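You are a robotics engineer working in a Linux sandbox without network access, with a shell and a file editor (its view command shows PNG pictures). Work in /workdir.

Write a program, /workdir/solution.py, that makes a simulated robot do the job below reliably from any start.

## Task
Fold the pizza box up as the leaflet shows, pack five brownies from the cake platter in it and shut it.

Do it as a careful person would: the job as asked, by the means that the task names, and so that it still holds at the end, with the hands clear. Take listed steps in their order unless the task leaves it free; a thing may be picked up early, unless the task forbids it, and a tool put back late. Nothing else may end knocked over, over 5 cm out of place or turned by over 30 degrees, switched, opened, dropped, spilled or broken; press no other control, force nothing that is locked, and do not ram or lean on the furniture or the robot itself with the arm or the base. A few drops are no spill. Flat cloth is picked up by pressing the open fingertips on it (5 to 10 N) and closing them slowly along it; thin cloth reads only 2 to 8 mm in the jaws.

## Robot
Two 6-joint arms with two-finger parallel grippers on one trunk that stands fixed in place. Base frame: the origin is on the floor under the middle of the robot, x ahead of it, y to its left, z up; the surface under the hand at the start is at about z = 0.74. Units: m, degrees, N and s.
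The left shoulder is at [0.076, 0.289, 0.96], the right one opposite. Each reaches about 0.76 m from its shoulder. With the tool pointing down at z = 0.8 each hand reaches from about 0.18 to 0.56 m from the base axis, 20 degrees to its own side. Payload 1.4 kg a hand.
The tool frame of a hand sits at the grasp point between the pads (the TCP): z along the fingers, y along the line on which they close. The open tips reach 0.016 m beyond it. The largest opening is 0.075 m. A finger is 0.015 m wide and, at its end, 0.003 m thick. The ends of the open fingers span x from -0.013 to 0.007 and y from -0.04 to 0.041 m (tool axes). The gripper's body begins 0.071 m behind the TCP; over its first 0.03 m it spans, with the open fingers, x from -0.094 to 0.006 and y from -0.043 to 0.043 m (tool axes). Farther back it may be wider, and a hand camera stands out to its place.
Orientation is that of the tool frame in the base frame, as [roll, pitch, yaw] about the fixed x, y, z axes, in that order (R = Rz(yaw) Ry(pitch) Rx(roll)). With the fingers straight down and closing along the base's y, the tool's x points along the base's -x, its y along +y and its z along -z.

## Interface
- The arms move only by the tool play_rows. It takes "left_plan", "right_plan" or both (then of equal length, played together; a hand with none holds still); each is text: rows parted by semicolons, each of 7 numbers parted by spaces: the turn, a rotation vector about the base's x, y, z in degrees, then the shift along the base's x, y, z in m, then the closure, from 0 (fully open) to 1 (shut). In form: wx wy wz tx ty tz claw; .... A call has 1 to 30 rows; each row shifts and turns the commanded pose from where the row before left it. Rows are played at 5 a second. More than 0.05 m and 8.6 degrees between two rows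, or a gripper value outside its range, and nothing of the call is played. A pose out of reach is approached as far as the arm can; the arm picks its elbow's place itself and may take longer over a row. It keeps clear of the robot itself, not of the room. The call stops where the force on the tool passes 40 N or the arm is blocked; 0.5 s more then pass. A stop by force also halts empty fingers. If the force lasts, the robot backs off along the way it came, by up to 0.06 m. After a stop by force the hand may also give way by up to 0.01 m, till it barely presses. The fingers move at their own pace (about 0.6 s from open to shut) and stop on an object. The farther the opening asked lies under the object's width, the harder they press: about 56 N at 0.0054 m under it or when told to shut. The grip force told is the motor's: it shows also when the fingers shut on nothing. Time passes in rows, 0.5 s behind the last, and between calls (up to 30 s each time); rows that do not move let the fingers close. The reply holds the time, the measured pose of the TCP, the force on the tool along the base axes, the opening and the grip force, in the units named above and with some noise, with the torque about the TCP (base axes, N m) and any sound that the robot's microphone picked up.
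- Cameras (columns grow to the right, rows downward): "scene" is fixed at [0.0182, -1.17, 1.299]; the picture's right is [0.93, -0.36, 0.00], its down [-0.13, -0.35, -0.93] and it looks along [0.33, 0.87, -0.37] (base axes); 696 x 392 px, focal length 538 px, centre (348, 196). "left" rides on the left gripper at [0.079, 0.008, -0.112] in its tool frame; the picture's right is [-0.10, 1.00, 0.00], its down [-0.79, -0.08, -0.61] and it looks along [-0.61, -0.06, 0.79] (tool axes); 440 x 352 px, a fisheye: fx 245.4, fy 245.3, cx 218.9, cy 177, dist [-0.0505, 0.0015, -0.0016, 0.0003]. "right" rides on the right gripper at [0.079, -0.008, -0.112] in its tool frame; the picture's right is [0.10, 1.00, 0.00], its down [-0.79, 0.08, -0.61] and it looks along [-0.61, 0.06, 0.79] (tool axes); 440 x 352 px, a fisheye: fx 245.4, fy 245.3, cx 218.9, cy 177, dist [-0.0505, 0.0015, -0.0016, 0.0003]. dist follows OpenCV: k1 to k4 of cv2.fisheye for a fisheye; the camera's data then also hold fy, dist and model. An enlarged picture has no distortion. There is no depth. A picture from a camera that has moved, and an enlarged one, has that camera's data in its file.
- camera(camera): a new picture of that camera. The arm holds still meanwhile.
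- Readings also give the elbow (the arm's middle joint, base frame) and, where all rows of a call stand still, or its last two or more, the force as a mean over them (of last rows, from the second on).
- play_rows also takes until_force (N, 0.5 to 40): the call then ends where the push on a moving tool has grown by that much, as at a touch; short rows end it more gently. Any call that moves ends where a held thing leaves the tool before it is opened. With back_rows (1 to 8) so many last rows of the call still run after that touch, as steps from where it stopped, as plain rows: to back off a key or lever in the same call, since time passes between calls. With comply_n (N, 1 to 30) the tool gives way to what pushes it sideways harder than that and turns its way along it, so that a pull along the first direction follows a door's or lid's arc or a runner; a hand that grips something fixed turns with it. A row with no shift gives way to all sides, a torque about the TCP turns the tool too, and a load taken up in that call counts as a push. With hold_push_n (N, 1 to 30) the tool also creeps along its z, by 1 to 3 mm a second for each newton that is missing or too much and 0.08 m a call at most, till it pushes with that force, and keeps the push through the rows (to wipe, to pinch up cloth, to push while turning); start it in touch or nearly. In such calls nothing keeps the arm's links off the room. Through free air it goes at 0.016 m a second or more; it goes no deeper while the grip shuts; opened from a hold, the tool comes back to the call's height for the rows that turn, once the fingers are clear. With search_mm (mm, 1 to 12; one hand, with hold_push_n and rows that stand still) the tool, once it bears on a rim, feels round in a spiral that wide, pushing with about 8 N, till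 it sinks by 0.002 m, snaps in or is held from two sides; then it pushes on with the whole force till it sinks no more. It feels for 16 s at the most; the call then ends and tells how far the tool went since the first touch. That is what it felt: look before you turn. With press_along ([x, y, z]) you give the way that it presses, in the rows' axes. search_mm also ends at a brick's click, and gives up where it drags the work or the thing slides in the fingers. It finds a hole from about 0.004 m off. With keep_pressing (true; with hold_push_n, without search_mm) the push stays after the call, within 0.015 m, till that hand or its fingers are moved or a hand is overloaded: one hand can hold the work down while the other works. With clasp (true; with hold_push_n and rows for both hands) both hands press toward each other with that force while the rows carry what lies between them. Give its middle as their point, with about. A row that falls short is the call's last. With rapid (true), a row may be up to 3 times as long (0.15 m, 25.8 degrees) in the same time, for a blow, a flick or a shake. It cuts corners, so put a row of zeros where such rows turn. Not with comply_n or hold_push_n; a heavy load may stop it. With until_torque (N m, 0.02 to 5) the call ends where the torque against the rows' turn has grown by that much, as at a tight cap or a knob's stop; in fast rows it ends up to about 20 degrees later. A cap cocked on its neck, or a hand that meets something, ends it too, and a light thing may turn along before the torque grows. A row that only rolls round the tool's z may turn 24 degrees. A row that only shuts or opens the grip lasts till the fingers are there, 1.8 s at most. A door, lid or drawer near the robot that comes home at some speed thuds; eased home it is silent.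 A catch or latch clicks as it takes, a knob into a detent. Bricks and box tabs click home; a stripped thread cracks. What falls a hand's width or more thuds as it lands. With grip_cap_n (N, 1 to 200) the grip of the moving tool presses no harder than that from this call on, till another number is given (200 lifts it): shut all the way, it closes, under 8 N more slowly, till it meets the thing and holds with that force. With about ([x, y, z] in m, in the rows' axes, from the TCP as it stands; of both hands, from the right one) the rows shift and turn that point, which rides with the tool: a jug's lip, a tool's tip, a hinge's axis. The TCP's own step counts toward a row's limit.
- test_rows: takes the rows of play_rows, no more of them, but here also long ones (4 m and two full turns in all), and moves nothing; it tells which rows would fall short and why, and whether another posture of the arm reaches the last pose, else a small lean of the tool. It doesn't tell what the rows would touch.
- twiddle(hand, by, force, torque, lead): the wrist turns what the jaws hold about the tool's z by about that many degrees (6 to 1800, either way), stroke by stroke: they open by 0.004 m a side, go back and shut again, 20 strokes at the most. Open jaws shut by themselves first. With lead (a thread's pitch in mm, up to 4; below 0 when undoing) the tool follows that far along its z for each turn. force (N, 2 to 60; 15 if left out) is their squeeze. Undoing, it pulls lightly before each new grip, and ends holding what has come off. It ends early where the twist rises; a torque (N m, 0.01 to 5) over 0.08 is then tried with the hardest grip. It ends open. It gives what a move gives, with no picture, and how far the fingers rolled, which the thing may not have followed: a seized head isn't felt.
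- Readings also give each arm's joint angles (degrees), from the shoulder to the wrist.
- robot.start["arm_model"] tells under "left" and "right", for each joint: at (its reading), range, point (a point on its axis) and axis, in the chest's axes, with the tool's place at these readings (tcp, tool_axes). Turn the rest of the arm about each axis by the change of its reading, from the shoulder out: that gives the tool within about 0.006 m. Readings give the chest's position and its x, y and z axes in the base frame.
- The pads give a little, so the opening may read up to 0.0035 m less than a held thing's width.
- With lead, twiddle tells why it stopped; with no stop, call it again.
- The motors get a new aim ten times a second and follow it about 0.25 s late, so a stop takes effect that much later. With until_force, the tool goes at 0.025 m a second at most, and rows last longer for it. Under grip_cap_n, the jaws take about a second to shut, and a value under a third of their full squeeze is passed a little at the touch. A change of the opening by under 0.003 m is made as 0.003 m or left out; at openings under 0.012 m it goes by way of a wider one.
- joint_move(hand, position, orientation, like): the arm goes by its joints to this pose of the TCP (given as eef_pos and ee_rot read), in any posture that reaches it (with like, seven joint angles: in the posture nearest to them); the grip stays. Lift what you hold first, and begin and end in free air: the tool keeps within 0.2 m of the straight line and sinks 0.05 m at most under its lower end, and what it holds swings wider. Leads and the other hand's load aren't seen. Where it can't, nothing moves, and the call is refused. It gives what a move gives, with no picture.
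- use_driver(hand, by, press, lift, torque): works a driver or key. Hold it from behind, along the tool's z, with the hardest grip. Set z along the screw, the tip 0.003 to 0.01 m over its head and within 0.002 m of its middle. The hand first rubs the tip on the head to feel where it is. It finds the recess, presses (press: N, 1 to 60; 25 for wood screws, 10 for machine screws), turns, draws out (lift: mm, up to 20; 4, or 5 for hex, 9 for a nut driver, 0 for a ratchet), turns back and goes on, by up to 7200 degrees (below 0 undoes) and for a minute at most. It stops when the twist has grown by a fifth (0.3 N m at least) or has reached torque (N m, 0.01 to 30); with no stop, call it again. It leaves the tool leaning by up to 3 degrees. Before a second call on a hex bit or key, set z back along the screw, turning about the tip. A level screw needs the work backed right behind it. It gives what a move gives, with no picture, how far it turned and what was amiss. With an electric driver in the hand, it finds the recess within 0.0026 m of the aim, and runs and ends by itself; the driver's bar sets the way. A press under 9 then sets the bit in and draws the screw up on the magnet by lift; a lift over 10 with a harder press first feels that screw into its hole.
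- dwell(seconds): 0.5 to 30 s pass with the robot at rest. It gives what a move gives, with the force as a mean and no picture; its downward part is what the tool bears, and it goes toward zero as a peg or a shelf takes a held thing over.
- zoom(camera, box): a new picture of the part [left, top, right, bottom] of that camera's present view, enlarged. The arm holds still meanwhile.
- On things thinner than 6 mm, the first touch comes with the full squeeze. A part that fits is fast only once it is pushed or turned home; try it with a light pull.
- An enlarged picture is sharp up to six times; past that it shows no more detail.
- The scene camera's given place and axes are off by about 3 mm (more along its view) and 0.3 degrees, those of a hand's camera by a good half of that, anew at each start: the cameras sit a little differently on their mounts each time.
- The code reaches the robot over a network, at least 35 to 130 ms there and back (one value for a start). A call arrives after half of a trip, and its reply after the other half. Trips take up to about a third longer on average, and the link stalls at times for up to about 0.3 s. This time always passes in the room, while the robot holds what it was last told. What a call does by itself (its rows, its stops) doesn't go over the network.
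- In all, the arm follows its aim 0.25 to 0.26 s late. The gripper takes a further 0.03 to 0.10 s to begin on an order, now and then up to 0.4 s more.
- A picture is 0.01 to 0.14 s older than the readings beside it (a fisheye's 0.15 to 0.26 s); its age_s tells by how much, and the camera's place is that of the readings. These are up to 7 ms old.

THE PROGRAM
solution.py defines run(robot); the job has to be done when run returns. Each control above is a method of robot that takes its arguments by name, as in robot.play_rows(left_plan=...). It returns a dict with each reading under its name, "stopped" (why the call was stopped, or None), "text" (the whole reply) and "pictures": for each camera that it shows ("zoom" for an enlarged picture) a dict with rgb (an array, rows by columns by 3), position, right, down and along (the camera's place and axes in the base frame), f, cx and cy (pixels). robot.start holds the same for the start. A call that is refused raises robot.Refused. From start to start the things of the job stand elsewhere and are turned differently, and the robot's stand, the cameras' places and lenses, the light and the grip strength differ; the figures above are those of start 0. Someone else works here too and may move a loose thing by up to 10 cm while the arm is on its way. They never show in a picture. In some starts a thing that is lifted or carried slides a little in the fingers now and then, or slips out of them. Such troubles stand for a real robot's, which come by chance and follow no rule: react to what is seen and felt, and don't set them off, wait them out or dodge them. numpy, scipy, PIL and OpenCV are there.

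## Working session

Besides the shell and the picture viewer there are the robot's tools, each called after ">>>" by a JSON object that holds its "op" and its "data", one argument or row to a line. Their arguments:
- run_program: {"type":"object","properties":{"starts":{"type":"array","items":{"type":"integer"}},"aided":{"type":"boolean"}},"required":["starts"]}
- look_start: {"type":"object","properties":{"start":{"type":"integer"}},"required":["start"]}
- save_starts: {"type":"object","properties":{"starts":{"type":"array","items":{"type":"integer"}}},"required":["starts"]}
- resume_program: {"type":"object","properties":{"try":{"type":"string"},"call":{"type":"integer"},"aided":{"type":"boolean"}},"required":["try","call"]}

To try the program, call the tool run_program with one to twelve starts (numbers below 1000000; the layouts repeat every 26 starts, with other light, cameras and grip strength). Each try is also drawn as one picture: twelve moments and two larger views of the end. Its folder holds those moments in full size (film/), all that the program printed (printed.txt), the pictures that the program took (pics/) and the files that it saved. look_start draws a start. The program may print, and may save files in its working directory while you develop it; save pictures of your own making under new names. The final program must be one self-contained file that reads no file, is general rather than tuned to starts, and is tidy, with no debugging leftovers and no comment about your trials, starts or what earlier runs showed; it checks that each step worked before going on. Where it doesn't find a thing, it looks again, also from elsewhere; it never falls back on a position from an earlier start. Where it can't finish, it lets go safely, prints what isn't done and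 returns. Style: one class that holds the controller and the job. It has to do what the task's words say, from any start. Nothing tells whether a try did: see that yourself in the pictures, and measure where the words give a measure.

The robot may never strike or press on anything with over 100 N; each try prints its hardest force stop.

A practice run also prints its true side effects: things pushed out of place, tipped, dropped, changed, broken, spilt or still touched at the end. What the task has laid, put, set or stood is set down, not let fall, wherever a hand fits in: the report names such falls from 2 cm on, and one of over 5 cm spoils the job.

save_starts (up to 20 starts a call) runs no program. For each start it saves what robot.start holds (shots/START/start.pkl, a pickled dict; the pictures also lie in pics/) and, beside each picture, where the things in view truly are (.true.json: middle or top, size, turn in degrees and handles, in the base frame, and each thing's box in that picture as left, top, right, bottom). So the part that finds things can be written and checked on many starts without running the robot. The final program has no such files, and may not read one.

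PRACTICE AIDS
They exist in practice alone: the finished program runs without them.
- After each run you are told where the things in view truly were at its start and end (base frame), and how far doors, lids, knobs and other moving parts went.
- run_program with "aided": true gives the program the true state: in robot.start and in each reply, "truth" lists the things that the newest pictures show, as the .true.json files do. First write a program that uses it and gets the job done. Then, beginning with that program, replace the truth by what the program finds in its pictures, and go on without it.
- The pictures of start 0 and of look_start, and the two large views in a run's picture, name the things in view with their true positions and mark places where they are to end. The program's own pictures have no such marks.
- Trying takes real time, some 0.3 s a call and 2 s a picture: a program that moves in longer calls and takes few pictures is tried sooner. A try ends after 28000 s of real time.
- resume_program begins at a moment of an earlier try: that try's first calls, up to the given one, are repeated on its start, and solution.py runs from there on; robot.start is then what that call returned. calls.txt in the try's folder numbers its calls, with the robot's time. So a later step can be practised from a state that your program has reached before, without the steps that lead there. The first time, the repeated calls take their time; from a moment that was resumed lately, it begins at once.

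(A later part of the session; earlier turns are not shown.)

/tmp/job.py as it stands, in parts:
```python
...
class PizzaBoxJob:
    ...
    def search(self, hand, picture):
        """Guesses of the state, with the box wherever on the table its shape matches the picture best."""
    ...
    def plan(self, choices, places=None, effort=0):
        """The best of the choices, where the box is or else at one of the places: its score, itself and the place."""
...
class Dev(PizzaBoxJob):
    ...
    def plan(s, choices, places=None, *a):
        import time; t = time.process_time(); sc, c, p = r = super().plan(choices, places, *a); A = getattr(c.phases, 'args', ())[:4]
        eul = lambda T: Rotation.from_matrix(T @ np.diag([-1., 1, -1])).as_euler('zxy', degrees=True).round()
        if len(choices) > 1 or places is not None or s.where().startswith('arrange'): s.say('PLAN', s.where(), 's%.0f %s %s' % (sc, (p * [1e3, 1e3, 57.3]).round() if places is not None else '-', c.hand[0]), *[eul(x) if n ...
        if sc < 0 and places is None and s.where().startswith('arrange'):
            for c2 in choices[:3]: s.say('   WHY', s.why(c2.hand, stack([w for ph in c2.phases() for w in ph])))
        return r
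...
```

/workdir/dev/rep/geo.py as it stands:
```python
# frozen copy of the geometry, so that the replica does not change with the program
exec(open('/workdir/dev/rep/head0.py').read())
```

```bash
cd /workdir; cat dev/lg.sh; W=170 dev/lg.sh 057 15 14 50; echo; diff <(sed -n 1,50p dev/old/src13/e_two.py) <(sed -n 1,50p src/e_two.py); ls dev/old
```

```text
#!/bin/bash
# lg.sh RUN START FROM TO [regex]: compact log
awk -v a=$3 -v b=$4 '/^#[0-9]+ /{n=substr($1,2)+0} n>=a&&n<=b' /workdir/runs/$1_start$2/log.txt | grep -E "${5:-.}" | sed -E 's/ g[0-9]{2} / /g; s/ g0 / /g; s/ w0.0//g; s/ w7[45]\.[0-9]//g; s/(left|right) hand out of reach.*(would meet the|joint) ([a-z0-9]+).*short by ([0-9.]+) m.*/OOR \3 \4/; s/ t[0-9]+ / /; s/:[0-9]+//; s/ cpu.*//; s/[a-zA-Z]+~-?[01]\(-?[012]\)±[0-9]+ ?//g; s/ +/ /g' | cut -c1-${W:-150}
#14 survey SEE r ok 0.99 158 est 396,106,-22.0 
MARK stage1 #14 
EDGES table 0.250 platter 0.577 loose [[ 612. 4.5 0. 8.6]
 [ 615.7 -71.2 0. 8.1]
 [ 616.4 -141.5 0. 9. ]
 [ 611.7 87.1 0. 8.9]
 [ 613. 163.8 0. 8.7]]
PLAN arrange s10 - l near side 0.035 [90. 0. 0.]
#15 arrange |l -115,35,91 F1,1,1 
#16 arrange SEE l ok 0.96 135 est 395,105,-21.8 
#17 pinch |l -115,32,16 F1,-1,0 
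#18 pinch |l -118,35,13 F-1,-0,1 
#19 pinch |l -121,34,1 F0,-1,23 
#20 pinch B395,103,-22.0 |l -119,34,1 F5,-1,20 
#21 pinch B394,104,-22.0 |l -120,34,-1 w68.9 g6 F-1,1,24 
#22 pinch |l -106,34,19 w50.9 F-3,1,22 
#23 pinch |l -115,36,87 F1,1,-0 
#24 pinch SEE l ok 0.98 130 est 394,107,-21.5 nS~-2(0)±2
PLAN arrange s10 - l near side 0.07 [90. 0. 0.]
#25 arrange |l -118,70,86 F-2,-1,-0 
#26 arrange SEE l ok 0.94 118 est 394,108,-21.4 nS~-3(0)±2
#27 pinch |l -116,70,14 F1,0,-0 
#28 pinch |l -121,69,2 g1 F1,-0,23 
#29 pinch |l -120,69,1 F4,-1,21 
#30 pinch B393,104,-22.0 |l -119,67,0 w68.0 g7 F-1,0,26 
#31 pinch B393,105,-22.0 |l -105,68,18 w49.5 F-3,1,20 
#32 pinch |l -115,69,88 F1,-1,0 
#33 pinch SEE l ok 0.94 120 est 393,109,-21.3 nS~-3(0)±3
PLAN arrange s10 - l near side 0.07 [90. 0. 0.]
#34 arrange |l -116,70,87 F0,-1,-0 
#35 arrange SEE l ok 0.94 117 est 393,109,-21.3 nS~-4(0)±2
#36 pinch |l -114,68,14 F1,-0,0 
#37 pinch |l -119,69,12 F-0,1,-0 
#38 pinch |l -115,70,16 F-0,-1,-0 
#39 pinch |l -121,68,2 F0,-1,23 
#40 pinch |l -119,69,1 F4,-2,20 
#41 pinch B392,105,-22.0 |l -119,68,0 w67.7 g6 F-0,0,24 
#42 pinch |l -106,68,19 w50.0 F-4,-0,21 
#43 pinch |l -113,71,87 F2,0,0 
#44 pinch SEE l ok 0.94 119 est 392,110,-21.1 nS~-3(0)±3
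PLAN arrange s10 - l near side 0.07 [90. 0. 0.]
#45 arrange |l -116,70,87 F0,0,0 
#46 arrange SEE l ok 0.95 119 est 392,110,-21.1 nS~-3(0)±2
#47 pinch |l -117,70,14 F-0,-1,1 
#48 pinch |l -120,68,1 F0,0,25 
#49 pinch |l -118,69,1 g1 F2,-0,22 
#50 pinch B392,106,-22.0 |l -118,68,0 w68.9 g6 F-1,1,25 

2c2
<     # ------------------------------------------------------------ folding a panel that lies on the table
---
>     # ------------------------------------------------------------ lifting a panel off the table
4,6c4,5
<     @staticmethod
<     def crease_line(hinge, along):
<         """A point on a crease, the way across it to the panel's edge, and how far that is."""
---
>     def pinch_way(self, hinge, along, tool, lean=0.0, width=OPEN, press=0, up=0.0, squeeze=0.0):
>         """The jaws are astride of a panel that lies nearly flat, with the inner fingertip on the panel's parent."""
8,9c7,11
<         return (panel.hinge + along * np.abs(cross(panel.outward, Z)) + CARD / 2 * Z, panel.outward,
<                 ((panel.outline - panel.hinge) @ panel.outward).max() - 0.003 * (hinge == 'inner wall'))
---
>         inset = OPEN - 0.0045 - BREADTH[hinge] * cos(self.angle(hinge))
>         spot = panel.hinge + along * np.abs(cross(panel.outward, Z)) - inset * panel.outward + (CARD + up) * Z
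>         return self.way(spot, turn(cross(panel.outward, Z), lean) @ tool, width - squeeze,
>                         TIP - np.sign(tool[:, 1] @ panel.outward) * (width / 2 + 0.001) * Y,
>                         -press * (Z + 0.1 * (lean > 3) * panel.outward))
12,32c14,36
<         """Waypoints to stand astride of a flat panel, to pinch it, to lean so that its edge lifts, and to let go."""
<         origin, out, radius = self.crease_line(hinge, along)
<         inset, outer = 0.0705 - radius, np.sign(tool[:, 1] @ out)
< 
<         def at(lean, width, press=0, shared=0, up=0.0, squeeze=0):
<             inner_tip, outer_tip = (vec(-0.001, side * (width / 2 + 0.001), TIP[2]) for side in (-outer, outer))
<             return self.way(origin - inset * out + (CARD / 2 + up) * Z, turn(cross(out, Z), lean) @ tool, width - squeeze,
<                             inner_tip, -press * (Z + 0.15 * (lean > 0) * out), inner_tip + shared * (outer_tip - inner_tip))
< 
<         return [[at(0, OPEN, up=0.085), at(-2.3, OPEN, up=0.012)],
<                 [at(-2.3, OPEN, up=up) for up in (0.008, 0.004, 0)] + [at(-2.3, OPEN, press, 0.3) for press in (4, 9, 14, 20)],
<                 [at(-2.3, OPEN, 20, 0.3, squeeze=0.0165)] * 4,
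<                 [at(lean, 0.069, 20 - lean / 5, squeeze=0.02) for lean in np.linspace(0, 34, 7)[1:]],
<                 [at(34, 0.072, 7), at(34, OPEN, 4), at(34, OPEN, up=0.005), at(15, OPEN, up=0.03), at(0, OPEN, up=0.085)]]
< 
<     def pinch(self, hand, phases):
<         """Lift the edge of a flat panel. Tells whether the jaws held it to the end."""
<         above, down, grip, lean, away = phases
<         held = (self.settle({hand: above[1:]}, 0.0025) and self.move({hand: down}) and self.move({hand: grip}, grip_cap_n=13)
<                 and self.move({hand: lean}, step=0.05, grip_cap_n=13) and self.reading[hand + '_gripper_force'] > 2)
<         self.settle({hand: away}, 0.03, grip_cap_n=200)
---
>         """Waypoints to come over a flat panel, to press beside its crease, and to come away after leaning over."""
>         at = partial(self.pinch_way, hinge, along, tool)
>         return [[at(up=0.085), at(up=0.012)], [at(up=up) for up in (0.008, 0.004, 0)] + [at(press=press) for press in (5, 11, 17, 24)],
>                 [at(35, 0.07, 7)], [at(35, press=3), at(35, up=0.006), at(17, up=0.03), at(up=0.085)]]
> 
>     def pinch(self, choice):
>         """Lift a panel's edge: catch it with the outer fingertip, and lean the hand over on the inner one."""
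>         hand, (above, down, ease, away), (hinge, _, tool) = choice.hand, choice.phases(), choice.phases.args
>         at, rest, breadth = partial(self.pinch_way, *choice.phases.args), self.angle(hinge), BREADTH[hinge]
>         self.settle({hand: above[1:]}, 0.0025)
>         self.move({hand: down}, still=1)
>         tilt = 0
>         if rest < 7:
>             tilt = -2.2 - np.degrees(self.in_box(hand, TIP)[1][2, 1]) * np.sign(tool[:, 1] @ PANELS[hinge].outward)
>             self.move({hand: [at(tilt, press=24)]}, still=1)
>         self.move({hand: [at(tilt, 0.071, 24, squeeze=0.013)]}, still=2, grip_cap_n=7)
>         inset, share = self.width(hand) - breadth * cos(rest), np.arange(1, 9) / 8
>         height = np.minimum(breadth * sin(rest) + inset * sin(35 * share), 0.8 * breadth)
>         widths = inset * cos(35 * share) + np.sqrt(breadth ** 2 - height ** 2)
>         asked = np.maximum(0.058 - 0.014 * share, 0.051) if rest < 7 else widths - 0.004 * (1 + share)
>         self.move({hand: [at(lean, width, 24, squeeze=width - goal) for lean, width, goal in zip(35 * share, widths, asked)]},
>                   step=0.05, grip_cap_n=4.5 if rest < 7 else 3)
>         self.settle({hand: ease + away}, 0.03, grip_cap_n=200)
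34c38,41
<         return held
---
>         self.expect(hinge, max(rest, 0) + 12, 12)
>         self.look(hand)
> 
>     # ------------------------------------------------------------ the sides
36,47c43,48
<     def sweep_phases(self, side, along, tool, lean):
<         """Waypoints for the outer finger: down beside a side whose edge is off the table, over with it, and back."""
<         origin, out, radius = self.crease_line(side, along)
<         tool, first = turn(cross(Z, out), lean) @ tool, np.clip(self.angle(side), 10, 18)
<         tip = vec(-0.001, np.sign(tool[:, 1] @ out) * OPEN / 2, TIP[2])
< 
<         def at(angle, push=0.0, off=0.0, up=0.0):
<             radial, back = cos(angle) * out + sin(angle) * Z, sin(angle) * out - cos(angle) * Z
<             overlap = np.interp(angle, (50, 85), (radius * sin(first), 0.014)) * (radial if angle > 84 else Z + sin(lean) * out)
<             turning, slant = np.interp(angle, (10, 60, 90, 130, 160), (2.5, 3.5, 5, 6, 22)), np.interp(angle, (10, 50, 80), (21, 50, 80))
<             return self.way(origin + radius * radial + CARD / 2 * sin(angle) * back - overlap + off * out + up * Z,
<                             tool, OPEN, tip, -push * turning * (back + radial * cos(slant) / sin(slant)))
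---
>     @staticmethod
>     def side_choices(phases, side, pitches=(0, 12, 25)):
>         """Ways to work on a side: with either hand, somewhere along it, the tool leaning toward the hand's own side."""
>         return [Choice(15 * abs(along) + 0.08 * pitch + (yaw == 90 * SIDE[hand]), hand,
>                        partial(phases, side, along, turn(X, -SIDE[hand] * pitch) @ attitude(yaw)))
>                 for hand, along, yaw, pitch in product(HANDS, (0, 0.035, -0.035, 0.07, -0.07), (90, -90), pitches)]
49,50c50
<         return [[at(first, off=0.008, up=0.03), at(first, off=0.008, up=0.015)],
<                 [at(first, off=0.008), at(first), at(first, 0.5)] + [at(angle, 1) for angle in np.linspace(first, 168, 17)],
---
>     def side_way(self, side, along, tool, angle, depth, moment=0, press=2):
g_lid_050.py
src10
src12
src13
src5
```

```bash
cd /workdir; cat dev/ev.py | head -40; ls runs/057_start15 runs/054_start15 2>/dev/null | head -40; ls -d runs/054*; grep -n "def pinch" -A32 dev/old/src12/e_two.py | head -80
```

```text
# ev.py RUN START FROM TO: only the events
import sys,re
run,start,a,b=sys.argv[1],sys.argv[2],int(sys.argv[3]),int(sys.argv[4]); n=0; out=[]; last=None; plan=None
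for l in open('/tmp/rep/start%s/log.txt'%start if run=='rep' else '/workdir/runs/%s_start%s/log.txt'%(run,start)):
    m=re.match(r'#(\d+) t\d+ (\w+):\d+(.*)',l)
    if m: n=int(m.group(1))
    if not a<=n<=b: continue
    if l.startswith('PLAN'): plan=re.sub(r'\s+',' ',re.sub(r' cpu.*|place-|\.(?=[ \]])','',l)).strip().replace('[ ','[').replace('-0]','0]'); continue
    if plan: out.append('\n'+plan[5:]+' :'); plan=None
    if not m:
        if l.startswith(('MISS','GIVE')): out.append(l.strip().replace(' ',''))
        elif l.startswith('MARK'): out.append('\n'+l.strip())
        continue
    ev=re.split(r'\||SEE',m.group(3))[0].strip(); x=''
    if 'FAIL' in l: x+=' FAIL'
    if 'passed its limit' in l or 'measured one' in l: x+=' STOP'
    o=re.search(r'(left|right) hand out of reach.*(would meet the|joint) ([a-z0-9]+)',l)
    if o: x+=' OOR'+o.group(1)[0]+o.group(3)[:3]
    elif 'out of reach' in l: x+=' OOR'
    if 'lick' in l: x+=' click'
    if ev or x:
        ev=re.sub(r'\.0\b','',ev)
        out.append('%s%d %s%s;'%(m.group(2)[:5] if m.group(2)!=last else '',n,ev,x)); last=m.group(2)
print(' '.join(out))
runs/057_start15:
calls.txt
film
film.png
log.txt
pics
pics.pkl
printed.txt
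snaps.pkl
solution.py
trace.pkl
runs/054_start0
runs/054_start1
runs/054_start13
runs/054_start20
runs/054_start24
runs/054_start4
runs/054_start6
runs/054_start7
runs/054_start8
runs/054_start9
11:    def pinch_phases(self, hinge, along, tool):
12-        """Waypoints to stand astride of a flat panel, to pinch it, to lean so that its edge lifts, and to let go."""
13-        origin, out, radius = self.crease_line(hinge, along)
14-        inset, outer = 0.0705 - radius, np.sign(tool[:, 1] @ out)
15-
16-        def at(lean, width, press=0, shared=0, up=0.0, squeeze=0):
17-            inner_tip, outer_tip = (vec(-0.001, side * (width / 2 + 0.001), TIP[2]) for side in (-outer, outer))
18-            return self.way(origin - inset * out + (CARD / 2 + up) * Z, turn(np.cross(out, Z), lean) @ tool, width - squeeze,
19-                            inner_tip, -press * (Z + 0.15 * (lean > 0) * out), inner_tip + shared * (outer_tip - inner_tip))
20-
21-        return [[at(0, OPEN, up=0.085), at(-2.3, OPEN, up=0.012)],
22-                [at(-2.3, OPEN, up=up) for up in (0.008, 0.004, 0)] + [at(-2.3, OPEN, press, 0.3) for press in (4, 9, 14, 20)],
23-                [at(-2.3, OPEN, 20, 0.3, squeeze=0.0165)] * 4,
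24-                [at(lean, 0.069, 20 - lean / 5, squeeze=0.02) for lean in np.linspace(0, 34, 7)[1:]],
25-                [at(34, 0.072, 7), at(34, OPEN, 4), at(34, OPEN, up=0.005), at(15, OPEN, up=0.03), at(0, OPEN, up=0.085)]]
26-
27:    def pinch(self, hand, phases):
28-        """Lift the edge of a flat panel. Tells whether the jaws held it to the end."""
29-        above, down, grip, lean, away = phases
30-        held = (self.settle({hand: above[1:]}, 0.0025) and self.move({hand: down}) and self.move({hand: grip}, grip_cap_n=13)
31-                and self.move({hand: lean}, step=0.05, grip_cap_n=13) and self.reading[hand + '_gripper_force'] > 2)
32-        self.settle({hand: away}, 0.03, grip_cap_n=200)
33-        self.disturb(0.004, 1.5)
34-        return held
35-
36-    def sweep_phases(self, side, along, tool, lean):
37-        """Waypoints for the outer finger: down beside a side whose edge is off the table, over with it, and back."""
38-        origin, out, radius = self.crease_line(side, along)
39-        tool, first = turn(np.cross(Z, out), lean) @ tool, np.clip(self.angle(side), 10, 18)
40-        tip = vec(-0.001, np.sign(tool[:, 1] @ out) * OPEN / 2, TIP[2])
41-
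42-        def at(angle, push=0.0, off=0.0, up=0.0):
43-            radial, back = cos(angle) * out + sin(angle) * Z, sin(angle) * out - cos(angle) * Z
44-            overlap = np.interp(angle, (50, 85), (radius * sin(first), 0.014)) * (radial if angle > 84 else Z + sin(lean) * out)
45-            turning, slant = np.interp(angle, (10, 60, 90, 130, 160), (2.5, 3.5, 5, 6, 22)), np.interp(angle, (10, 50, 80), (21, 50, 80))
46-            return self.way(origin + radius * radial + CARD / 2 * sin(angle) * back - overlap + off * out + up * Z,
47-                            tool, OPEN, tip, -push * turning * (back + radial * cos(slant) / sin(slant)))
48-
49-        return [[at(first, off=0.008, up=0.03), at(first, off=0.008, up=0.015)],
50-                [at(first, off=0.008), at(first), at(first, 0.5)] + [at(angle, 1) for angle in np.linspace(first, 168, 17)],
51-                [at(angle, 0.3) for angle in np.linspace(160, 82, 4)] + [at(82, off=0.01), at(82, off=0.01, up=0.07)]]
52-
53-    def sweep(self, hand, phases):
54-        """Push a side over, down to the floor, and let it spring back."""
55-        above, over, back = phases
56-        if self.settle({hand: above}, 0.003):
57-            self.push(hand, over, still=4)
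58-            self.push(hand, back[:-1])
59-        self.settle({hand: back[-1:]}, 0.03)
```

```bash
cd /workdir; for s in 0 1 13 20 24 4; do echo == $s; W=130 dev/lg.sh 054 $s 15 34 'pinch|push|PLAN' | head -14; done; grep -n "def pinch" -B2 -A22 runs/054_start0/solution.py | head -70
```

```text
== 0
PLAN s5 m10 place- l far side 0.075 [-90. 0. 0.] 6 [-20. -50.] [-45. 18. 0.]
PLAN s5 m11 place- l far side 0.075 [-90. 0. 0.] 6 [-60. -50.] [ 0. 30. 0.]
#34 pinch |l 113,76,10 F1,-1,0 
== 1
#22 pinch |r 114,-40,9 F-1,-0,0 
#23 pinch |r 115,-43,8 F0,2,-0 
#24 pinch |r 113,-43,11 F1,-0,-0 
#25 pinch |r 116,-37,2 F1,-0,19 
#26 pinch |r 114,-37,2 w68.3 F1,1,20 
#27 pinch fS=2 |r 99,-36,22 w50.5 F2,1,9 
#28 pinch |r 116,-38,96 F-2,-1,-0 
#30 pinch |r 114,-43,6 F0,-0,1 
#31 pinch |r 115,-42,6 F1,1,-1 
#32 pinch |r 115,-38,15 F2,0,-0 
#33 pinch |r 116,-39,2 F0,1,20 
#34 pinch |r 115,-39,2 w65.3 g8 F0,0,20 
== 13
PLAN s-1 m4 place- l far side 0.075 [90. 0. 0.] 6 [-20. -50.] [-45. 18. 0.]
PLAN s-1 m4 place- l far side 0.075 [90. 0. 0.] 6 [-20. -50.] [-45. 18. 0.]
#30 pinch |l 117,73,15 F-0,-0,0 
#31 pinch |l 109,76,6 F-2,0,0 
#32 pinch |l 114,75,14 F-1,-0,0 
#33 pinch |l 116,75,-4 F-2,0,20 
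#34 pinch |l 115,76,-3 w64.8 F0,-0,20 
== 20
PLAN s5 m11 place- l far side 0.075 [-90. 0. 0.] 6 [-60. -50.] [-45. 18. 0.]
PLAN s5 m11 place- l far side 0.075 [-90. 0. 0.] 6 [-60. -50.] [-45. 18. 0.]
#22 pinch |l 114,76,10 F-3,1,0 
#23 pinch |l 116,75,6 F1,-1,-0 
#24 pinch |l 116,75,13 F3,-1,-0 
#25 pinch |l 117,74,2 F1,0,18 
#26 pinch |l 113,73,2 w65.4 F0,-1,19 
#27 pinch fS=4 |l 100,72,18 w50.5 F4,-2,6 
#28 pinch |l 118,74,99 F-4,1,-0 
#30 pinch |l 114,78,7 F-1,1,1 
#31 pinch |l 112,77,5 F-0,-1,-0 
#32 pinch |l 114,75,14 F2,0,-1 
#33 pinch |l 117,73,2 F-2,1,18 
#34 pinch |l 116,73,3 w62.5 F2,-2,21 
== 24
PLAN s4 m14 place- l far side 0.075 [-90. 0. 0.] -2 [-60. -50.] [ 0. 30. 0.]
#30 pinch |l 113,75,5 F0,-0,2 
#31 pinch |l 111,76,4 F1,-0,-1 
#32 pinch |l 119,74,18 F1,0,-1 
#33 pinch |l 119,73,95 F-2,1,0 
== 4
PLAN s1 m10 place- l far side 0.075 [-90. 0. 0.] 6 [-20. -85.] [ 0. 18. 0.]
PLAN s1 m10 place- l far side 0.075 [-90. 0. 0.] 6 [-20. -85.] [ 0. 18. 0.]
PLAN s0 m10 place- l far side 0.075 [-90. 0. 0.] 6 [-20. -85.] [ 0. 18. 0.]
998-                ((panel.outline - panel.hinge) @ panel.outward).max() - 0.003 * (hinge == 'inner wall'))
999-
1000:    def pinch_phases(self, hinge, along, tool):
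1001-        """Waypoints to stand astride of a flat panel, to pinch it, to lean so that its edge lifts, and to let go."""
1002-        origin, out, radius = self.crease_line(hinge, along)
1003-        inset, outer = 0.0705 - radius, np.sign(tool[:, 1] @ out)
1004-
1005-        def at(lean, width, press=0, shared=0, up=0.0, squeeze=0):
1006-            inner_tip, outer_tip = (vec(-0.001, side * (width / 2 + 0.001), TIP[2]) for side in (-outer, outer))
1007-            return self.way(origin - inset * out + (CARD / 2 + up) * Z, turn(np.cross(out, Z), lean) @ tool, width - squeeze,
1008-                            inner_tip, -press * (Z + 0.15 * (lean > 0) * out), inner_tip + shared * (outer_tip - inner_tip))
1009-
1010-        return [[at(0, OPEN, up=0.085), at(-2.3, OPEN, up=0.012)],
1011-                [at(-2.3, OPEN, up=up) for up in (0.008, 0.004, 0)] + [at(-2.3, OPEN, press, 0.3) for press in (4, 9, 14, 20)],
1012-                [at(-2.3, OPEN, 20, 0.3, squeeze=0.0165)] * 4,
1013-                [at(lean, 0.069, 20 - lean / 5, squeeze=0.02) for lean in np.linspace(0, 34, 7)[1:]],
1014-                [at(34, 0.072, 7), at(34, OPEN, 4), at(34, OPEN, up=0.005), at(15, OPEN, up=0.03), at(0, OPEN, up=0.085)]]
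1015-
1016:    def pinch(self, hand, phases):
1017-        """Lift the edge of a flat panel. Tells whether the jaws held it to the end."""
1018-        above, down, grip, lean, away = phases
1019-        held = (self.settle({hand: above[1:]}, 0.0025) and self.move({hand: down}) and self.move({hand: grip}, grip_cap_n=13)
1020-                and self.move({hand: lean}, step=0.05, grip_cap_n=13) and self.reading[hand + '_gripper_force'] > 2)
1021-        self.settle({hand: away}, 0.03, grip_cap_n=200)
1022-        self.disturb(0.004, 1.5)
1023-        return held
1024-
1025-    def sweep_phases(self, side, along, tool, lean):
1026-        """Waypoints for the outer finger: down beside a side whose edge is off the table, over with it, and back."""
1027-        origin, out, radius = self.crease_line(side, along)
1028-        tool, first = turn(np.cross(Z, out), lean) @ tool, np.clip(self.angle(side), 10, 18)
1029-        tip = vec(-0.001, np.sign(tool[:, 1] @ out) * OPEN / 2, TIP[2])
1030-
1031-        def at(angle, push=0.0, off=0.0, up=0.0):
1032-            radial, back = cos(angle) * out + sin(angle) * Z, sin(angle) * out - cos(angle) * Z
1033-            overlap = np.interp(angle, (50, 85), (radius * sin(first), 0.014)) * (radial if angle > 84 else Z + sin(lean) * out)
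1034-            turning, slant = np.interp(angle, (10, 60, 90, 130, 160), (2.5, 3.5, 5, 6, 22)), np.interp(angle, (10, 50, 80), (21, 50, 80))
1035-            return self.way(origin + radius * radial + CARD / 2 * sin(angle) * back - overlap + off * out + up * Z,
1036-                            tool, OPEN, tip, -push * turning * (back + radial * cos(slant) / sin(slant)))
1037-
1038-        return [[at(first, off=0.008, up=0.03), at(first, off=0.008, up=0.015)],
```

```bash
cd /workdir; cat > dev/pin.py <<'E'
import re,sys,glob
for d in sorted(glob.glob('/workdir/runs/%s_start*'%sys.argv[1])):
    out=[];cur=[];plan=''
    for l in open(d+'/log.txt'):
        if l.startswith('PLAN'): plan=' '.join(l.split()[4:8]) if 'side' in l or 'wall' in l else ''
        m=re.match(r'#(\d+) t\d+ (\w+):\d+(.*)',l)
        if not m: continue
        if m.group(2)=='pinch':
            t=m.group(3)
            w=re.search(r' w([\d.]+)',t); p=re.search(r'\|(\w) (-?\d+),(-?\d+),(-?\d+)',t); F=re.search(r'F(\S+)',t); a=re.findall(r'(fS|nS|IW)=(-?\d+)',t); g=re.search(r' g(\d+)',t)
            if w and float(w.group(1))<73 and p: cur.append('w%s g%s x%s z%s F%s'%(w.group(1),g.group(1) if g else '-',p.group(2) if 'side' in plan else p.group(3),p.group(4),F.group(1)))
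            if a: cur.append(' '.join(k+v for k,v in a))
            if 'passed its' in t: cur.append('STOP')
            n=m.group(1)
        elif cur: out.append('  #%s %s: '%(n,plan[:1])+' | '.join(cur)); cur=[]
    if cur: out.append('  #%s: '%n+' | '.join(cur))
    print(d[-12:]); print('\n'.join(out[:int(sys.argv[2])]))
E
python3 dev/pin.py 057 5; python3 dev/pin.py 054 3
```

```text
s/057_start0

/057_start13
  #32 r: w70.2 g6 x-120 z2 F-2,-1,21 | w50.0 g0 x-108 z19 F-4,-2,22
  #42 r: w66.2 g7 x-116 z1 F-1,-1,25 | w52.0 g0 x-105 z20 F-4,-1,20
  #51 : STOP | w66.8 g6 x-116 z1 F-1,0,25 | w48.8 g0 x-104 z19 F-4,-0,21
  #69 : w67.8 g10 x-116 z1 F-0,-0,26 | w49.8 g0 x-104 z18 F-3,-2,18
  #94 : w67.8 g9 x-116 z1 F-1,-0,24 | w49.8 g0 x-103 z18 F-3,-2,18
/057_start14
  #24 r: w68.5 g7 x114 z2 F0,1,23 | w48.5 g0 x100 z19 F1,2,17
  #34 r: w67.8 g11 x114 z2 F0,2,23 | w50.8 g0 x100 z19 F1,1,17
  #44 r: STOP | w67.0 g7 x113 z1 F-0,-1,23 | w50.3 g0 x101 z20 F1,1,18
  #54 r: w66.8 g8 x114 z1 F1,0,23 | w49.8 g0 x101 z20 F1,2,17
  #65 r: w67.8 g10 x114 z2 F1,1,23 | w51.5 g0 x100 z20 F1,1,16
/057_start15
  #24 l: w68.9 g6 x-120 z-1 F-1,1,24 | w50.9 g0 x-106 z19 F-3,1,22
  #33 l: w68.0 g7 x-119 z0 F-1,0,26 | w49.5 g0 x-105 z18 F-3,1,20
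  #44 l: w67.7 g6 x-119 z0 F-0,0,24 | w50.0 g0 x-106 z19 F-4,-0,21
  #53 l: w68.9 g6 x-118 z0 F-1,1,25 | w50.0 g0 x-105 z19 F-4,-0,22
  #62 l: w70.2 g7 x-117 z1 F-1,0,25 | w49.9 g0 x-104 z19 F-4,-1,21
s/057_start2
  #25 r: w67.5 g6 x112 z4 F-2,-0,23 | w50.8 g0 x101 z22 F1,2,15
  #34 r: w68.3 g10 x111 z4 F1,0,24 | w51.1 g0 x100 z23 F0,1,17
  #45 r: STOP | w66.1 g9 x112 z4 F-1,-1,25 | w49.0 g0 x100 z22 F1,2,17
  #56 r: w68.3 g6 x111 z5 F1,-0,25 | w52.2 g0 x100 z23 F-0,1,17
  #65 r: w68.3 g7 x112 z5 F1,1,25 | w50.8 g0 x99 z23 F1,1,16
/057_start22
  #25 r: w69.7 g11 x113 z4 F2,1,26 | w49.0 g0 x98 z22 F-1,1,20
  #34 r: w63.0 g7 x114 z4 F1,1,24 | w49.6 g0 x102 z23 F1,1,18
  #45 r: w65.8 g7 x113 z4 F-1,-1,24 | w49.0 g0 x101 z23 F1,1,18
  #55 r: w66.1 g7 x112 z4 F1,2,24 | w50.1 g0 x100 z23 F1,1,18
  #66 r: w64.7 g9 x113 z4 F-2,-2,23 | w51.2 g0 x102 z23 F2,2,16
/057_start25
  #23 : w64.3 g10 x-121 z-2 F0,1,25 | w49.3 g0 x-107 z20 F-4,1,22
  #48 r: w66.0 g6 x-121 z0 F-1,1,26 | w51.3 g0 x-108 z20 F-4,0,21
  #58 : w66.3 g4 x-122 z0 F0,0,27 | w49.6 g0 x-108 z20 F-4,0,20
  #81 : w65.3 g6 x-121 z-0 F0,1,28 | w51.0 g0 x-109 z21 F-4,-1,21
  #112 : w65.6 g10 x-119 z-0 F-0,0,26 | w51.0 g0 x-107 z20 F-4,-0,20
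s/057_start4

s/057_start6
  #24 r: w71.0 g8 x113 z2 F2,1,24 | w51.5 g0 x98 z21 F-1,1,19
  #33 r: w68.4 g7 x113 z0 F1,-0,22 | w51.7 g0 x99 z20 F-1,1,17
  #43 r: w66.8 g10 x113 z-0 F0,-0,21 | w48.9 g0 x102 z20 F3,-0,14 | fS6
  #53 r: w65.3 g8 x115 z0 F0,1,21 | w48.9 g0 x101 z19 F3,1,11 | fS14
  #62 r: w67.1 g8 x112 z2 F1,0,21 | w53.0 g3 x103 z21 F5,1,11 | fS52 | fS23
s/057_start9
  #32 : w69.1 g8 x-115 z5 F-1,-1,26 | w51.4 g0 x-101 z20 F-1,-0,19
  #49 : w69.4 g7 x-115 z5 F-2,-0,26 | w52.2 g0 x-102 z21 F-4,2,22
  #65 : w69.8 g5 x-114 z4 F-1,1,26 | w52.2 g0 x-102 z20 F-3,2,21
  #83 : w70.1 g7 x-114 z4 F-0,1,25 | w50.2 g0 x-101 z19 F-2,1,20
  #100 : w69.8 g6 x-114 z4 F-1,0,24 | w49.3 g0 x-101 z19 F-3,1,20
s/054_start0
  #39 l: w65.2 g13 x114 z1 F0,0,23 | w52.9 g0 x106 z19 F2,-1,14 | fS14
  #69 l: w67.0 g13 x111 z1 F0,-1,21 | w54.7 g4 x106 z20 F6,-1,9 | fS60 | fS26
  #120 l: w64.4 g12 x-116 z1 F-1,-1,18 | w51.8 g0 x-109 z17 F-6,1,10 | nS11
s/054_start1
  #28 r: w68.3 g11 x114 z2 F1,1,20 | w50.5 g0 x99 z22 F2,1,9 | fS2
  #36 r: w65.3 g8 x115 z2 F0,0,20 | w56.7 g4 x107 z24 F5,1,9 | fS44 | fS17
/054_start13
  #36 l: w64.8 g15 x115 z-3 F0,-0,20 | w49.2 g0 x102 z14 F5,-1,6 | fS8
  #49 l: w64.0 g12 x114 z-3 F-1,0,19 | w50.0 g0 x100 z14 F5,-0,3
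  #66 l: w63.2 g12 x115 z-3 F1,-0,20 | w50.2 g0 x104 z14 F4,-1,6 | fS14
/054_start20
  #28 l: w65.4 g14 x113 z2 F0,-1,19 | w50.5 g0 x100 z18 F4,-2,6 | fS4
  #36 l: w62.5 g14 x116 z3 F2,-2,21 | w49.2 g0 x104 z18 F4,-1,6 | fS13
  #44 l: w62.1 g14 x113 z2 F1,-0,19 | w49.8 g5 x110 z20 F10,-1,3 | fS51 | fS21
/054_start24
  #46 l: w67.0 g13 x113 z2 F1,-1,20 | w49.9 g0 x101 z19 F4,-1,8 | fS2
  #82 l: STOP
  #90 l: w65.3 g16 x113 z2 F1,1,20 | w51.8 g0 x104 z20 F6,-0,6 | fS12
s/054_start4
  #51 l: w66.1 g10 x115 z4 F-1,0,20 | w49.3 g0 x103 z19 F3,-1,6 | fS11
  #93 l: w64.4 g13 x-116 z2 F-2,0,20 | w48.2 g0 x-106 z19 F-4,0,12 | nS14
  #102 l: w65.8 g13 x-117 z1 F-2,-1,22 | w52.4 g4 x-110 z20 F-4,-1,8 | nS57 | nS27
s/054_start6
  #38 r: w61.1 g16 x116 z1 F0,2,25 | w50.2 g0 x106 z19 F1,-0,14 | fS14
  #46 r: w62.9 g12 x114 z1 F0,1,20 | w50.7 g4 x108 z19 F6,1,5 | fS56 | fS25
s/054_start7
  #36 l: w64.8 g15 x115 z3 F-1,-0,20 | w48.3 g0 x103 z19 F5,0,6 | fS8
  #44 l: w62.6 g10 x116 z3 F0,0,19 | w48.6 g0 x104 z20 F4,-1,6 | fS13
  #52 l: w62.6 g9 x114 z3 F1,-2,19 | w50.2 g2 x106 z20 F7,-2,4 | fS44 | fS19
s/054_start8
  #26 r: w63.4 g9 x115 z2 F0,0,22 | w50.8 g0 x105 z19 F4,2,8 | fS9
  #39 r: w62.8 g14 x113 z2 F2,1,20 | w50.8 g5 x109 z22 F8,0,3 | fS50 | fS21
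s/054_start9
  #26 l: w62.4 g15 x115 z4 F1,-0,21 | w48.3 g0 x103 z19 F3,-1,9 | fS5
  #53 l: w64.6 g9 x114 z3 F0,-2,20 | w50.9 g2 x106 z19 F7,-0,4 | fS40 | fS18
  #99 l: w68.3 g13 x-120 z1 F-2,-0,25 | w48.8 g0 x-104 z18 F-3,0,8 | nS3
```

```bash
cd /workdir; wc -l dev/rep/*.py; grep -n -i "finger\|pad\|cap\|grip" dev/rep/world.py | cut -c1-260 | head -70
```

```text
    2 dev/rep/geo.py
  348 dev/rep/head0.py
   79 dev/rep/lab.py
   15 dev/rep/run.py
  258 dev/rep/world.py
  702 total
6:P0 = dict(density=0.75, moment=1.0, keep=0.58, band=0.07, damp=0.012, mu_table=0.55, mu_pad=0.75, mu_card=0.45, dt=0.002, imp=0.998, tc=0.006,
42:        fore = FOREARM * vec(-np.sin(ELBOW_BEND), 0, np.cos(ELBOW_BEND)); fingers = ''
45:            fingers += '<body name="%sf%d" gravcomp="1">%s<joint name="%sf%d" type="slide" axis="0 %d 0" range="0 0.0375" armature="0.3" damping="25" solreflimit="0.004 1" solimplimit="0.99 0.999 0.001"/>%s</body>' % (h, k, I(0.05, NONE), h, k, k, mesh(v, '
50:            WRIST, I(.4, NONE), J(4, '1 0 0'), I(.6, [0, 0, .06]), J(5, '0 0 1'), f(WRIST_TO_TCP), I(.1, [0, 0, -.1]), body, fingers)
60:<default class="pad"><geom friction="%g 0.003" condim="3" priority="2" contype="4" conaffinity="11" rgba="0.12 0.12 0.12 1"/></default>
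65:        P['dt'], P['impratio'], P['noslip'], soft, P['density'] / CARD, P['mu_card'], P['mu_table'], P['mu_pad'], ''.join(meshes), bodies, world,
74:        for k, sp in (('moment', .15), ('keep', .03), ('mu_table', .1), ('mu_pad', .08)): P[k] *= 1 + sp * rng.uniform(-1, 1)
85:        s.cmd, s.qc, s.off, s.wgoal, s.wnow, s.cap, s.queue, s.mount = {}, {}, {}, {}, {}, {}, [], {}
91:            s.put_hand(h, *pose); s.cap[h] = 56
136:                a = s.act[h][-1] + 1; w = 2 * d.qpos[s.fq[h][0]]; v = 0.0028 if s.cap[h] > 50 else 0.0015 if s.cap[h] >= 8 else 0.0008
137:                s.wnow[h] = min(max(s.wnow[h] + min(max((s.wgoal[h] if s.wgoal[h] > 1e-4 or w > .005 else -.0003) - s.wnow[h], -v), 0.0028), w - 0.0056), w + 0.0056); d.ctrl[a] = s.wnow[h] / 2; m.actuator_forcerange[a, 0] = -2 * s.cap[h] * (1.15 if s.cap[h
154:                      h + '_ft_torque': W[3:] + s.rng.normal(size=3) * .08, h + '_grip_width': round(max(s.d.qpos[s.fq[h]].sum(), 0), 4), h + '_gripper_force': max(0, -s.d.actuator_force[s.act[h][-1] + 1] / 2) * (s.wgoal[h] < .0745)})
156:            if s.wgoal[h] < 1e-4 and r[h + '_grip_width'] < .002:
157:                C = s.contacts(3); r[h + '_gripper_force'] = 42
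158:                if any(any({n, h + 'f1'} == set(c) for c in C) and any({n, h + 'f-1'} == set(c) for c in C) for n in HINGES): r[h + '_grip_width'] = .0021
178:    def play_rows(s, left_plan=None, right_plan=None, rapid=False, grip_cap_n=None):
183:            if grip_cap_n: s.cap[h] = min(grip_cap_n, 56)
```

```bash
cd /workdir; cat dev/rep/lab.py; cat /tmp/s3.py
```

```text
# stage experiments in the replica, with an oracle in place of the pictures
import sys,os,time,io; os.environ['OMP_NUM_THREADS']=os.environ['OPENBLAS_NUM_THREADS']='1'
sys.path[:0]=['/workdir/dev/rep','/tmp']
import world, job, multiprocessing as mp
from job import *
cv2.setNumThreads(1); os.makedirs('/tmp/rep/x',exist_ok=True); os.chdir('/tmp/rep/x')
class Lab(Dev):
    NOISE=1.0; ANGLE=2.0
    def keep(s): pass
    def learn_fingertips(s,*a): pass
    def snap(s,hand): s.reading={**s.reading,**s.robot.camera(camera=hand)}; return s.reading['pictures'][hand]
    def observe(s,hand,picture):
        if not s.w.blind: return super().observe(hand,picture)
        w,r=s.w,s.rng; o,R=w.box(); p=w.place(); tilt=np.arcsin(-R[2,1]); s.reset(TILT,tilt if s.state[TILT] else 0,0.01*(s.state[TILT]>0))
        o=o+R@(0.103*Y)-turn(Z,p[2])@(0.103*Y)
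        s.reset(BOX,vec(*o[:2],np.radians(p[2]))+(s.bias+r.normal(size=3)*.6)*vec(.0012,.0012,.006)*s.NOISE,[.001,.001,.005])
        for h,a in w.angles().items():
            if s.doubt(h)>1 or abs(a-s.angle(h))>5: s.expect(h,a+r.normal()*s.ANGLE*(abs(a)>3),2)
        s.sighted.add(hand); s.say(s.head(),'SEE'); return True
    def jump(s,hand,way):
        q=s.motor_angles(hand,way)[0]; s.w.put_hand(hand,*forward(s.root[hand],q)[:2],way.width); s.w.advance(.1); s.reading=s.w.reply(); s.rebase(hand,way.width,True)
    def shot(s,text=''):
        if s.views is None: return
        im=np.concatenate([s.w.view(**v) for v in s.views],0); a=s.w.angles()
        for k,t in enumerate(('%.1f %s'%(s.w.t,text),' '.join('%s%.0f'%(n,s.A(n)) for n in s.show))): cv2.putText(im,t,(2,11+12*k),0,.38,(255,255,0),1)
        s.frames.append(im)
    def film(s,every,views,show):
        s.views,s.show=views,show; s.next=0
        def hook(w):
            if every and w.t>=s.next: s.next=w.t+every; s.shot()
        s.w.hook=hook
    def save(s,cols=5,name='/tmp/a.png',pick=slice(None)):
        F=s.frames[pick]; F=F+[0*F[0]]*(-len(F)%cols); cv2.imwrite(name,np.concatenate([np.concatenate(F[i:i+cols],1) for i in range(0,len(F),cols)],0)[...,::-1])
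    def A(s,*names): a=s.w.angles(); return vec(*[a[n] for n in HINGES if short(n) in names]) if len(names)>1 else [a[n] for n in HINGES if short(n)==names[0]][0]
    def peak(s,name):
        i=[short(n) for n in HINGES].index(name); v=np.degrees(s.w.peak[i]); s.w.peak[i]=-9; return v
def setup(seed,place=None,rests={},cls=None,log=False,blind=True,edge=None,**P):
    w=world.World(seed,blind=blind,**P); rests={[n for n in HINGES if short(n)==k][0]:v for k,v in rests.items()}
    if edge is not None:
        dx=edge-(w.m.geom('platter').pos[0]-.035)
        for g in ('table','platter'): w.m.geom(g).pos[0]+=dx
        for i in range(5): w.d.qpos[w.m.jnt_qposadr[w.m.body('b%d'%i).jntadr[0]]]+=dx
        w.m.bvh_aabb[w.m.body_bvhadr[0]:][:w.m.body_bvhnum[0],3]+=abs(dx)
    j=(cls or Lab)(w); j.w=w; j.rng=r=np.random.default_rng(seed+77); j.bias=r.normal(size=3); j.frames=[]; j.views=None
    j.out=sys.stdout if log is True else open(log or '/dev/null','w')
    for h in HANDS:
        j.reset(ARM[h],w.err[h]+np.r_[np.zeros(12),r.normal(size=3)*.001*j.NOISE,np.zeros(6)],ARM_SPREAD*.1); j.jump(h,Way(vec(.3,.45*SIDE[h],.98),attitude(),OPEN,np.zeros(6)))
    if place is not None or rests: w.set_box(w.place() if place is None else vec(*place),rests); w.advance(.6)
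    j.platter_edge=w.m.geom('platter').pos[0]-.036; j.table_edge=j.platter_edge-.35
    j.loose=[vec(*w.d.body('b%d'%i).xpos[:2],0,.9) for i in range(5)]
    b=w.blind; w.blind=True; j.observe('left',None); j.observe('right',None); w.blind=b; w.peak[:]=0; j.reading=w.reply(); return j
def _call(a):
    try: return _F(*a) if isinstance(a,tuple) else _F(a)
    except GiveUp as e: return 'GIVEUP %s'%e
def pmap(f,args):
    global _F; _F=f
    with mp.get_context('fork').Pool(2) as p: return p.map(_call,list(args),1)
def tips(j,h):
    p,R=j.w.tool(h); o,B=j.w.box(); w=j.w.d.qpos[j.w.fq[h]]
    return [((p+R@vec(-.001,k*(w[i]+.001),.016)-o)@B*1e3) for i,k in enumerate((1,-1))]
def con(j,least=.5,skip=('table',)):
    nm=lambda n:short(n) if n in HINGES else n.replace('left','L').replace('right','R')
    return ' '.join('%s/%s:%.0f'%(nm(a),nm(b),v) for (a,b),v in j.w.contacts(least).items() if not(('table' in (a,b) or 'platter' in (a,b)) and not(a[:4] in('left','righ') or b[:4] in('left','righ'))))
def sweep(f,ranges,n,seed0=0,fmt='%5.2f',bins=4):
    """f(seed, params) -> score(s). Prints the mean score in each quarter of each parameter's range."""
    r=np.random.default_rng(seed0+5); K=[{k:(v[r.integers(len(v))] if isinstance(v,list) else r.uniform(*v)) for k,v in ranges.items()} for _ in range(n)]
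    t=time.time(); R=pmap(f,[(seed0+i,k) for i,k in enumerate(K)]); ok=[i for i,x in enumerate(R) if not isinstance(x,str)]; S=np.array([R[i] for i in ok],float).reshape(len(ok),-1); K=[K[i] for i in ok]
    print('n',len(ok),'of',n,'mean',*[fmt%v for v in S.mean(0)],'%.0fs'%(time.time()-t)); pickle.dump((K,S,ok),open('/tmp/sweep.pkl','wb'))
    for k,v in ranges.items():
        b=np.array([v.index(x[k]) if isinstance(v,list) else int((x[k]-v[0])/(v[1]-v[0])*bins) for x in K]); m=len(v) if isinstance(v,list) else bins
        print('%-8s %-18s'%(k,str(v).replace(' ','')),' | '.join(' '.join(fmt%S[b==i,c].mean() for i in range(m) if (b==i).any()) for c in range(S.shape[1])),flush=True)
    return K,S
def vary(seed):
    r=np.random.default_rng(seed+999); return dict(imp=r.choice([.995,.998,.999]),impratio=r.choice([3,10,30]),density=r.uniform(.5,.85))
def marg(cond=lambda k,s,i:True,fmt='%5.2f',bins=4):
    K,S,ok=pickle.load(open('/tmp/sweep.pkl','rb')); I=[n for n in range(len(K)) if cond(K[n],S[n],ok[n])]; K=[K[n] for n in I]; S=S[I]; print('n',len(I),'mean',*[fmt%v for v in S.mean(0)])
    for k in K[0]:
        v=[x[k] for x in K]; u=sorted(set(v),key=str if isinstance(v[0],str) else None); b=np.array([u.index(x) for x in v]) if len(u)<8 else np.argsort(np.argsort(v))*bins//len(v)
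        print('%-8s %-18s'%(k,str(u).replace(' ','') if len(u)<8 else '%.3g..%.3g'%(u[0],u[-1])),' | '.join(' '.join(fmt%S[b==i,c].mean() for i in range(b.max()+1)) for c in range(S.shape[1])))
exec(open('/workdir/dev/rep/lab.py').read())
def trial(seed,last=2,log=None,**P):
    j=setup(seed,log=log or '/tmp/rep/x/log%d.txt'%seed,**{**vary(seed),**P}); j.stage=1; p0=j.w.place(); r=''; t=time.process_time()
    try: j.go(last)
    except GiveUp as e: r=str(e)
    L=open(j.out.name).read() if log is None else ''
    return '%d pe%.2f %s>%s t%.0f pinch%d drag%d %s ev%d %s cpu%.0f'%(seed,j.platter_edge,(p0*[1e3,1e3,1]).round(),(j.w.place()*[1e3,1e3,1]).round(),j.w.t,len(re.findall('arrange.* [lr] (?:far|near|wall) ',L)),len(re.findall('PLAN make_way',L))//2,' '.join('%s%.0f'%(short(n),a) for n,a in j.w.angles().items() if abs(a)>4),len(j.w.events),r,time.process_time()-t)
```

```bash
cd /workdir; sed -n '6,8p;42,46p;56,66p;128,147p' dev/rep/world.py | cut -c1-700
```

```text
P0 = dict(density=0.75, moment=1.0, keep=0.58, band=0.07, damp=0.012, mu_table=0.55, mu_pad=0.75, mu_card=0.45, dt=0.002, imp=0.998, tc=0.006,
          impratio=10, arm_fric=1.15, err=1.0, arm=4e-5, ear=1.0, noslip=0, slot=(0.0905, 0.0968))
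def f(a): return ' '.join('%.6g' % v for v in np.ravel(a))
        fore = FOREARM * vec(-np.sin(ELBOW_BEND), 0, np.cos(ELBOW_BEND)); fingers = ''
        for k in (1, -1):
            v = [(x, k * y, z) for z in (0.016, -0.066) for x in (0.007, -0.0196 + 0.6 * z) for y in (0, 0.0062 - 0.2 * z)]
            fingers += '<body name="%sf%d" gravcomp="1">%s<joint name="%sf%d" type="slide" axis="0 %d 0" range="0 0.0375" armature="0.3" damping="25" solreflimit="0.004 1" solimplimit="0.99 0.999 0.001"/>%s</body>' % (h, k, I(0.05, NONE), h, k, k, mesh(v, 'pad', '%sf%d' % (h, k)))
        body = (box(-.094, .006, -.043, .043, 'hull', -.104, -.071) + box(-.08, -.008, -.036, .036, 'hull', -.2, -.104) + box(.0, .097, -.012, .012, 'stick', -.15, -.118))
    soft = 'solref="%g 1" solimp="%g %g 0.001"' % (P['tc'], P['imp'] - .003, P['imp'])
    return '''<mujoco><compiler angle="radian"/><option timestep="%g" integrator="implicitfast" cone="elliptic" impratio="%g" noslip_iterations="%d" iterations="30" tolerance="1e-7"><flag multiccd="enable" sleep="enable"/></option>
<default><geom %s/><default class="card"><geom density="%g" friction="%g" contype="1" conaffinity="15" priority="0" rgba="0.85 0.7 0.5 1"/></default>
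<default class="table"><geom friction="%g" priority="1" contype="2" conaffinity="13" rgba="0.55 0.55 0.57 1"/></default>
<default class="pad"><geom friction="%g 0.003" condim="3" priority="2" contype="4" conaffinity="11" rgba="0.12 0.12 0.12 1"/></default>
<default class="hull"><geom friction="0.5" priority="2" contype="4" conaffinity="11" rgba="0.13 0.13 0.13 1"/></default>
<default class="stick"><geom friction="0.5" priority="2" contype="4" conaffinity="11" group="4"/></default>
<default class="cake"><geom friction="0.8" priority="3" contype="8" conaffinity="15" solref="0.02 1" solimp="0.85 0.9 0.001" rgba="0.55 0.33 0.25 1"/></default></default>
<asset>%s</asset><worldbody>%s%s</worldbody><equality>%s</equality><actuator>%s</actuator></mujoco>''' % (
        P['dt'], P['impratio'], P['noslip'], soft, P['density'] / CARD, P['mu_card'], P['mu_table'], P['mu_pad'], ''.join(meshes), bodies, world,
        ''.join('<joint joint1="%sf1" joint2="%sf-1" solref="0.004 1" solimp="0.99 0.999 0.001"/>' % (h, h) for h in HANDS),
    def advance(s, T):
        m, d = s.m, s.d; n = round(0.02 / s.P['dt'])
        for _ in range(round(T / 0.02)):
            while s.queue and s.queue[0][0] <= s.t + 1e-6:
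                _, h, q, w = s.queue.pop(0)
                if q is not None: d.ctrl[s.act[h]] = q
                if w is not None and abs(w - s.wgoal[h]) > .0015: s.wgoal[h] = w if abs(w - s.wgoal[h]) > .003 or w in (0, OPEN) else s.wgoal[h] + .003 * np.sign(w - s.wgoal[h])
            for h in HANDS:
                a = s.act[h][-1] + 1; w = 2 * d.qpos[s.fq[h][0]]; v = 0.0028 if s.cap[h] > 50 else 0.0015 if s.cap[h] >= 8 else 0.0008
                s.wnow[h] = min(max(s.wnow[h] + min(max((s.wgoal[h] if s.wgoal[h] > 1e-4 or w > .005 else -.0003) - s.wnow[h], -v), 0.0028), w - 0.0056), w + 0.0056); d.ctrl[a] = s.wnow[h] / 2; m.actuator_forcerange[a, 0] = -2 * s.cap[h] * (1.15 if s.cap[h] < 18 else 1)
            q = d.qpos[s.allq]; m.dof_frictionloss[s.allv] = s.fric * (1 + .3 * np.sin(170 * q + s.phase[0]) + .3 * np.sin(61 * q + s.phase[1])) * np.where(np.abs(d.qvel[s.allv]) < .002, 1.25, 1)
            d.qfrc_applied[s.allv] = s.fric * .35 * np.sin(23 * q + s.phase[2])
            s.hinges(); mujoco.mj_step(m, d, n); s.t += 0.02
            if not all(s.clicked) and d.qpos[s.hq[1]] > 1.39 and d.qpos[s.hq[0]] > 1.4:
                o, R = s.box(); b = d.body('inner wall')
                for i, k in enumerate((1, -1)):
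                    p = (b.xpos + b.xmat.reshape(3, 3) @ vec(k * .053, .0512, 0) - o) @ R
                    if not s.clicked[i] and p[2] < 0.0024 and p[1] > .088: s.clicked[i] = True; s.heard.append('click')
            if s.hook: s.hook(s)
    def read_q(s, h):
```

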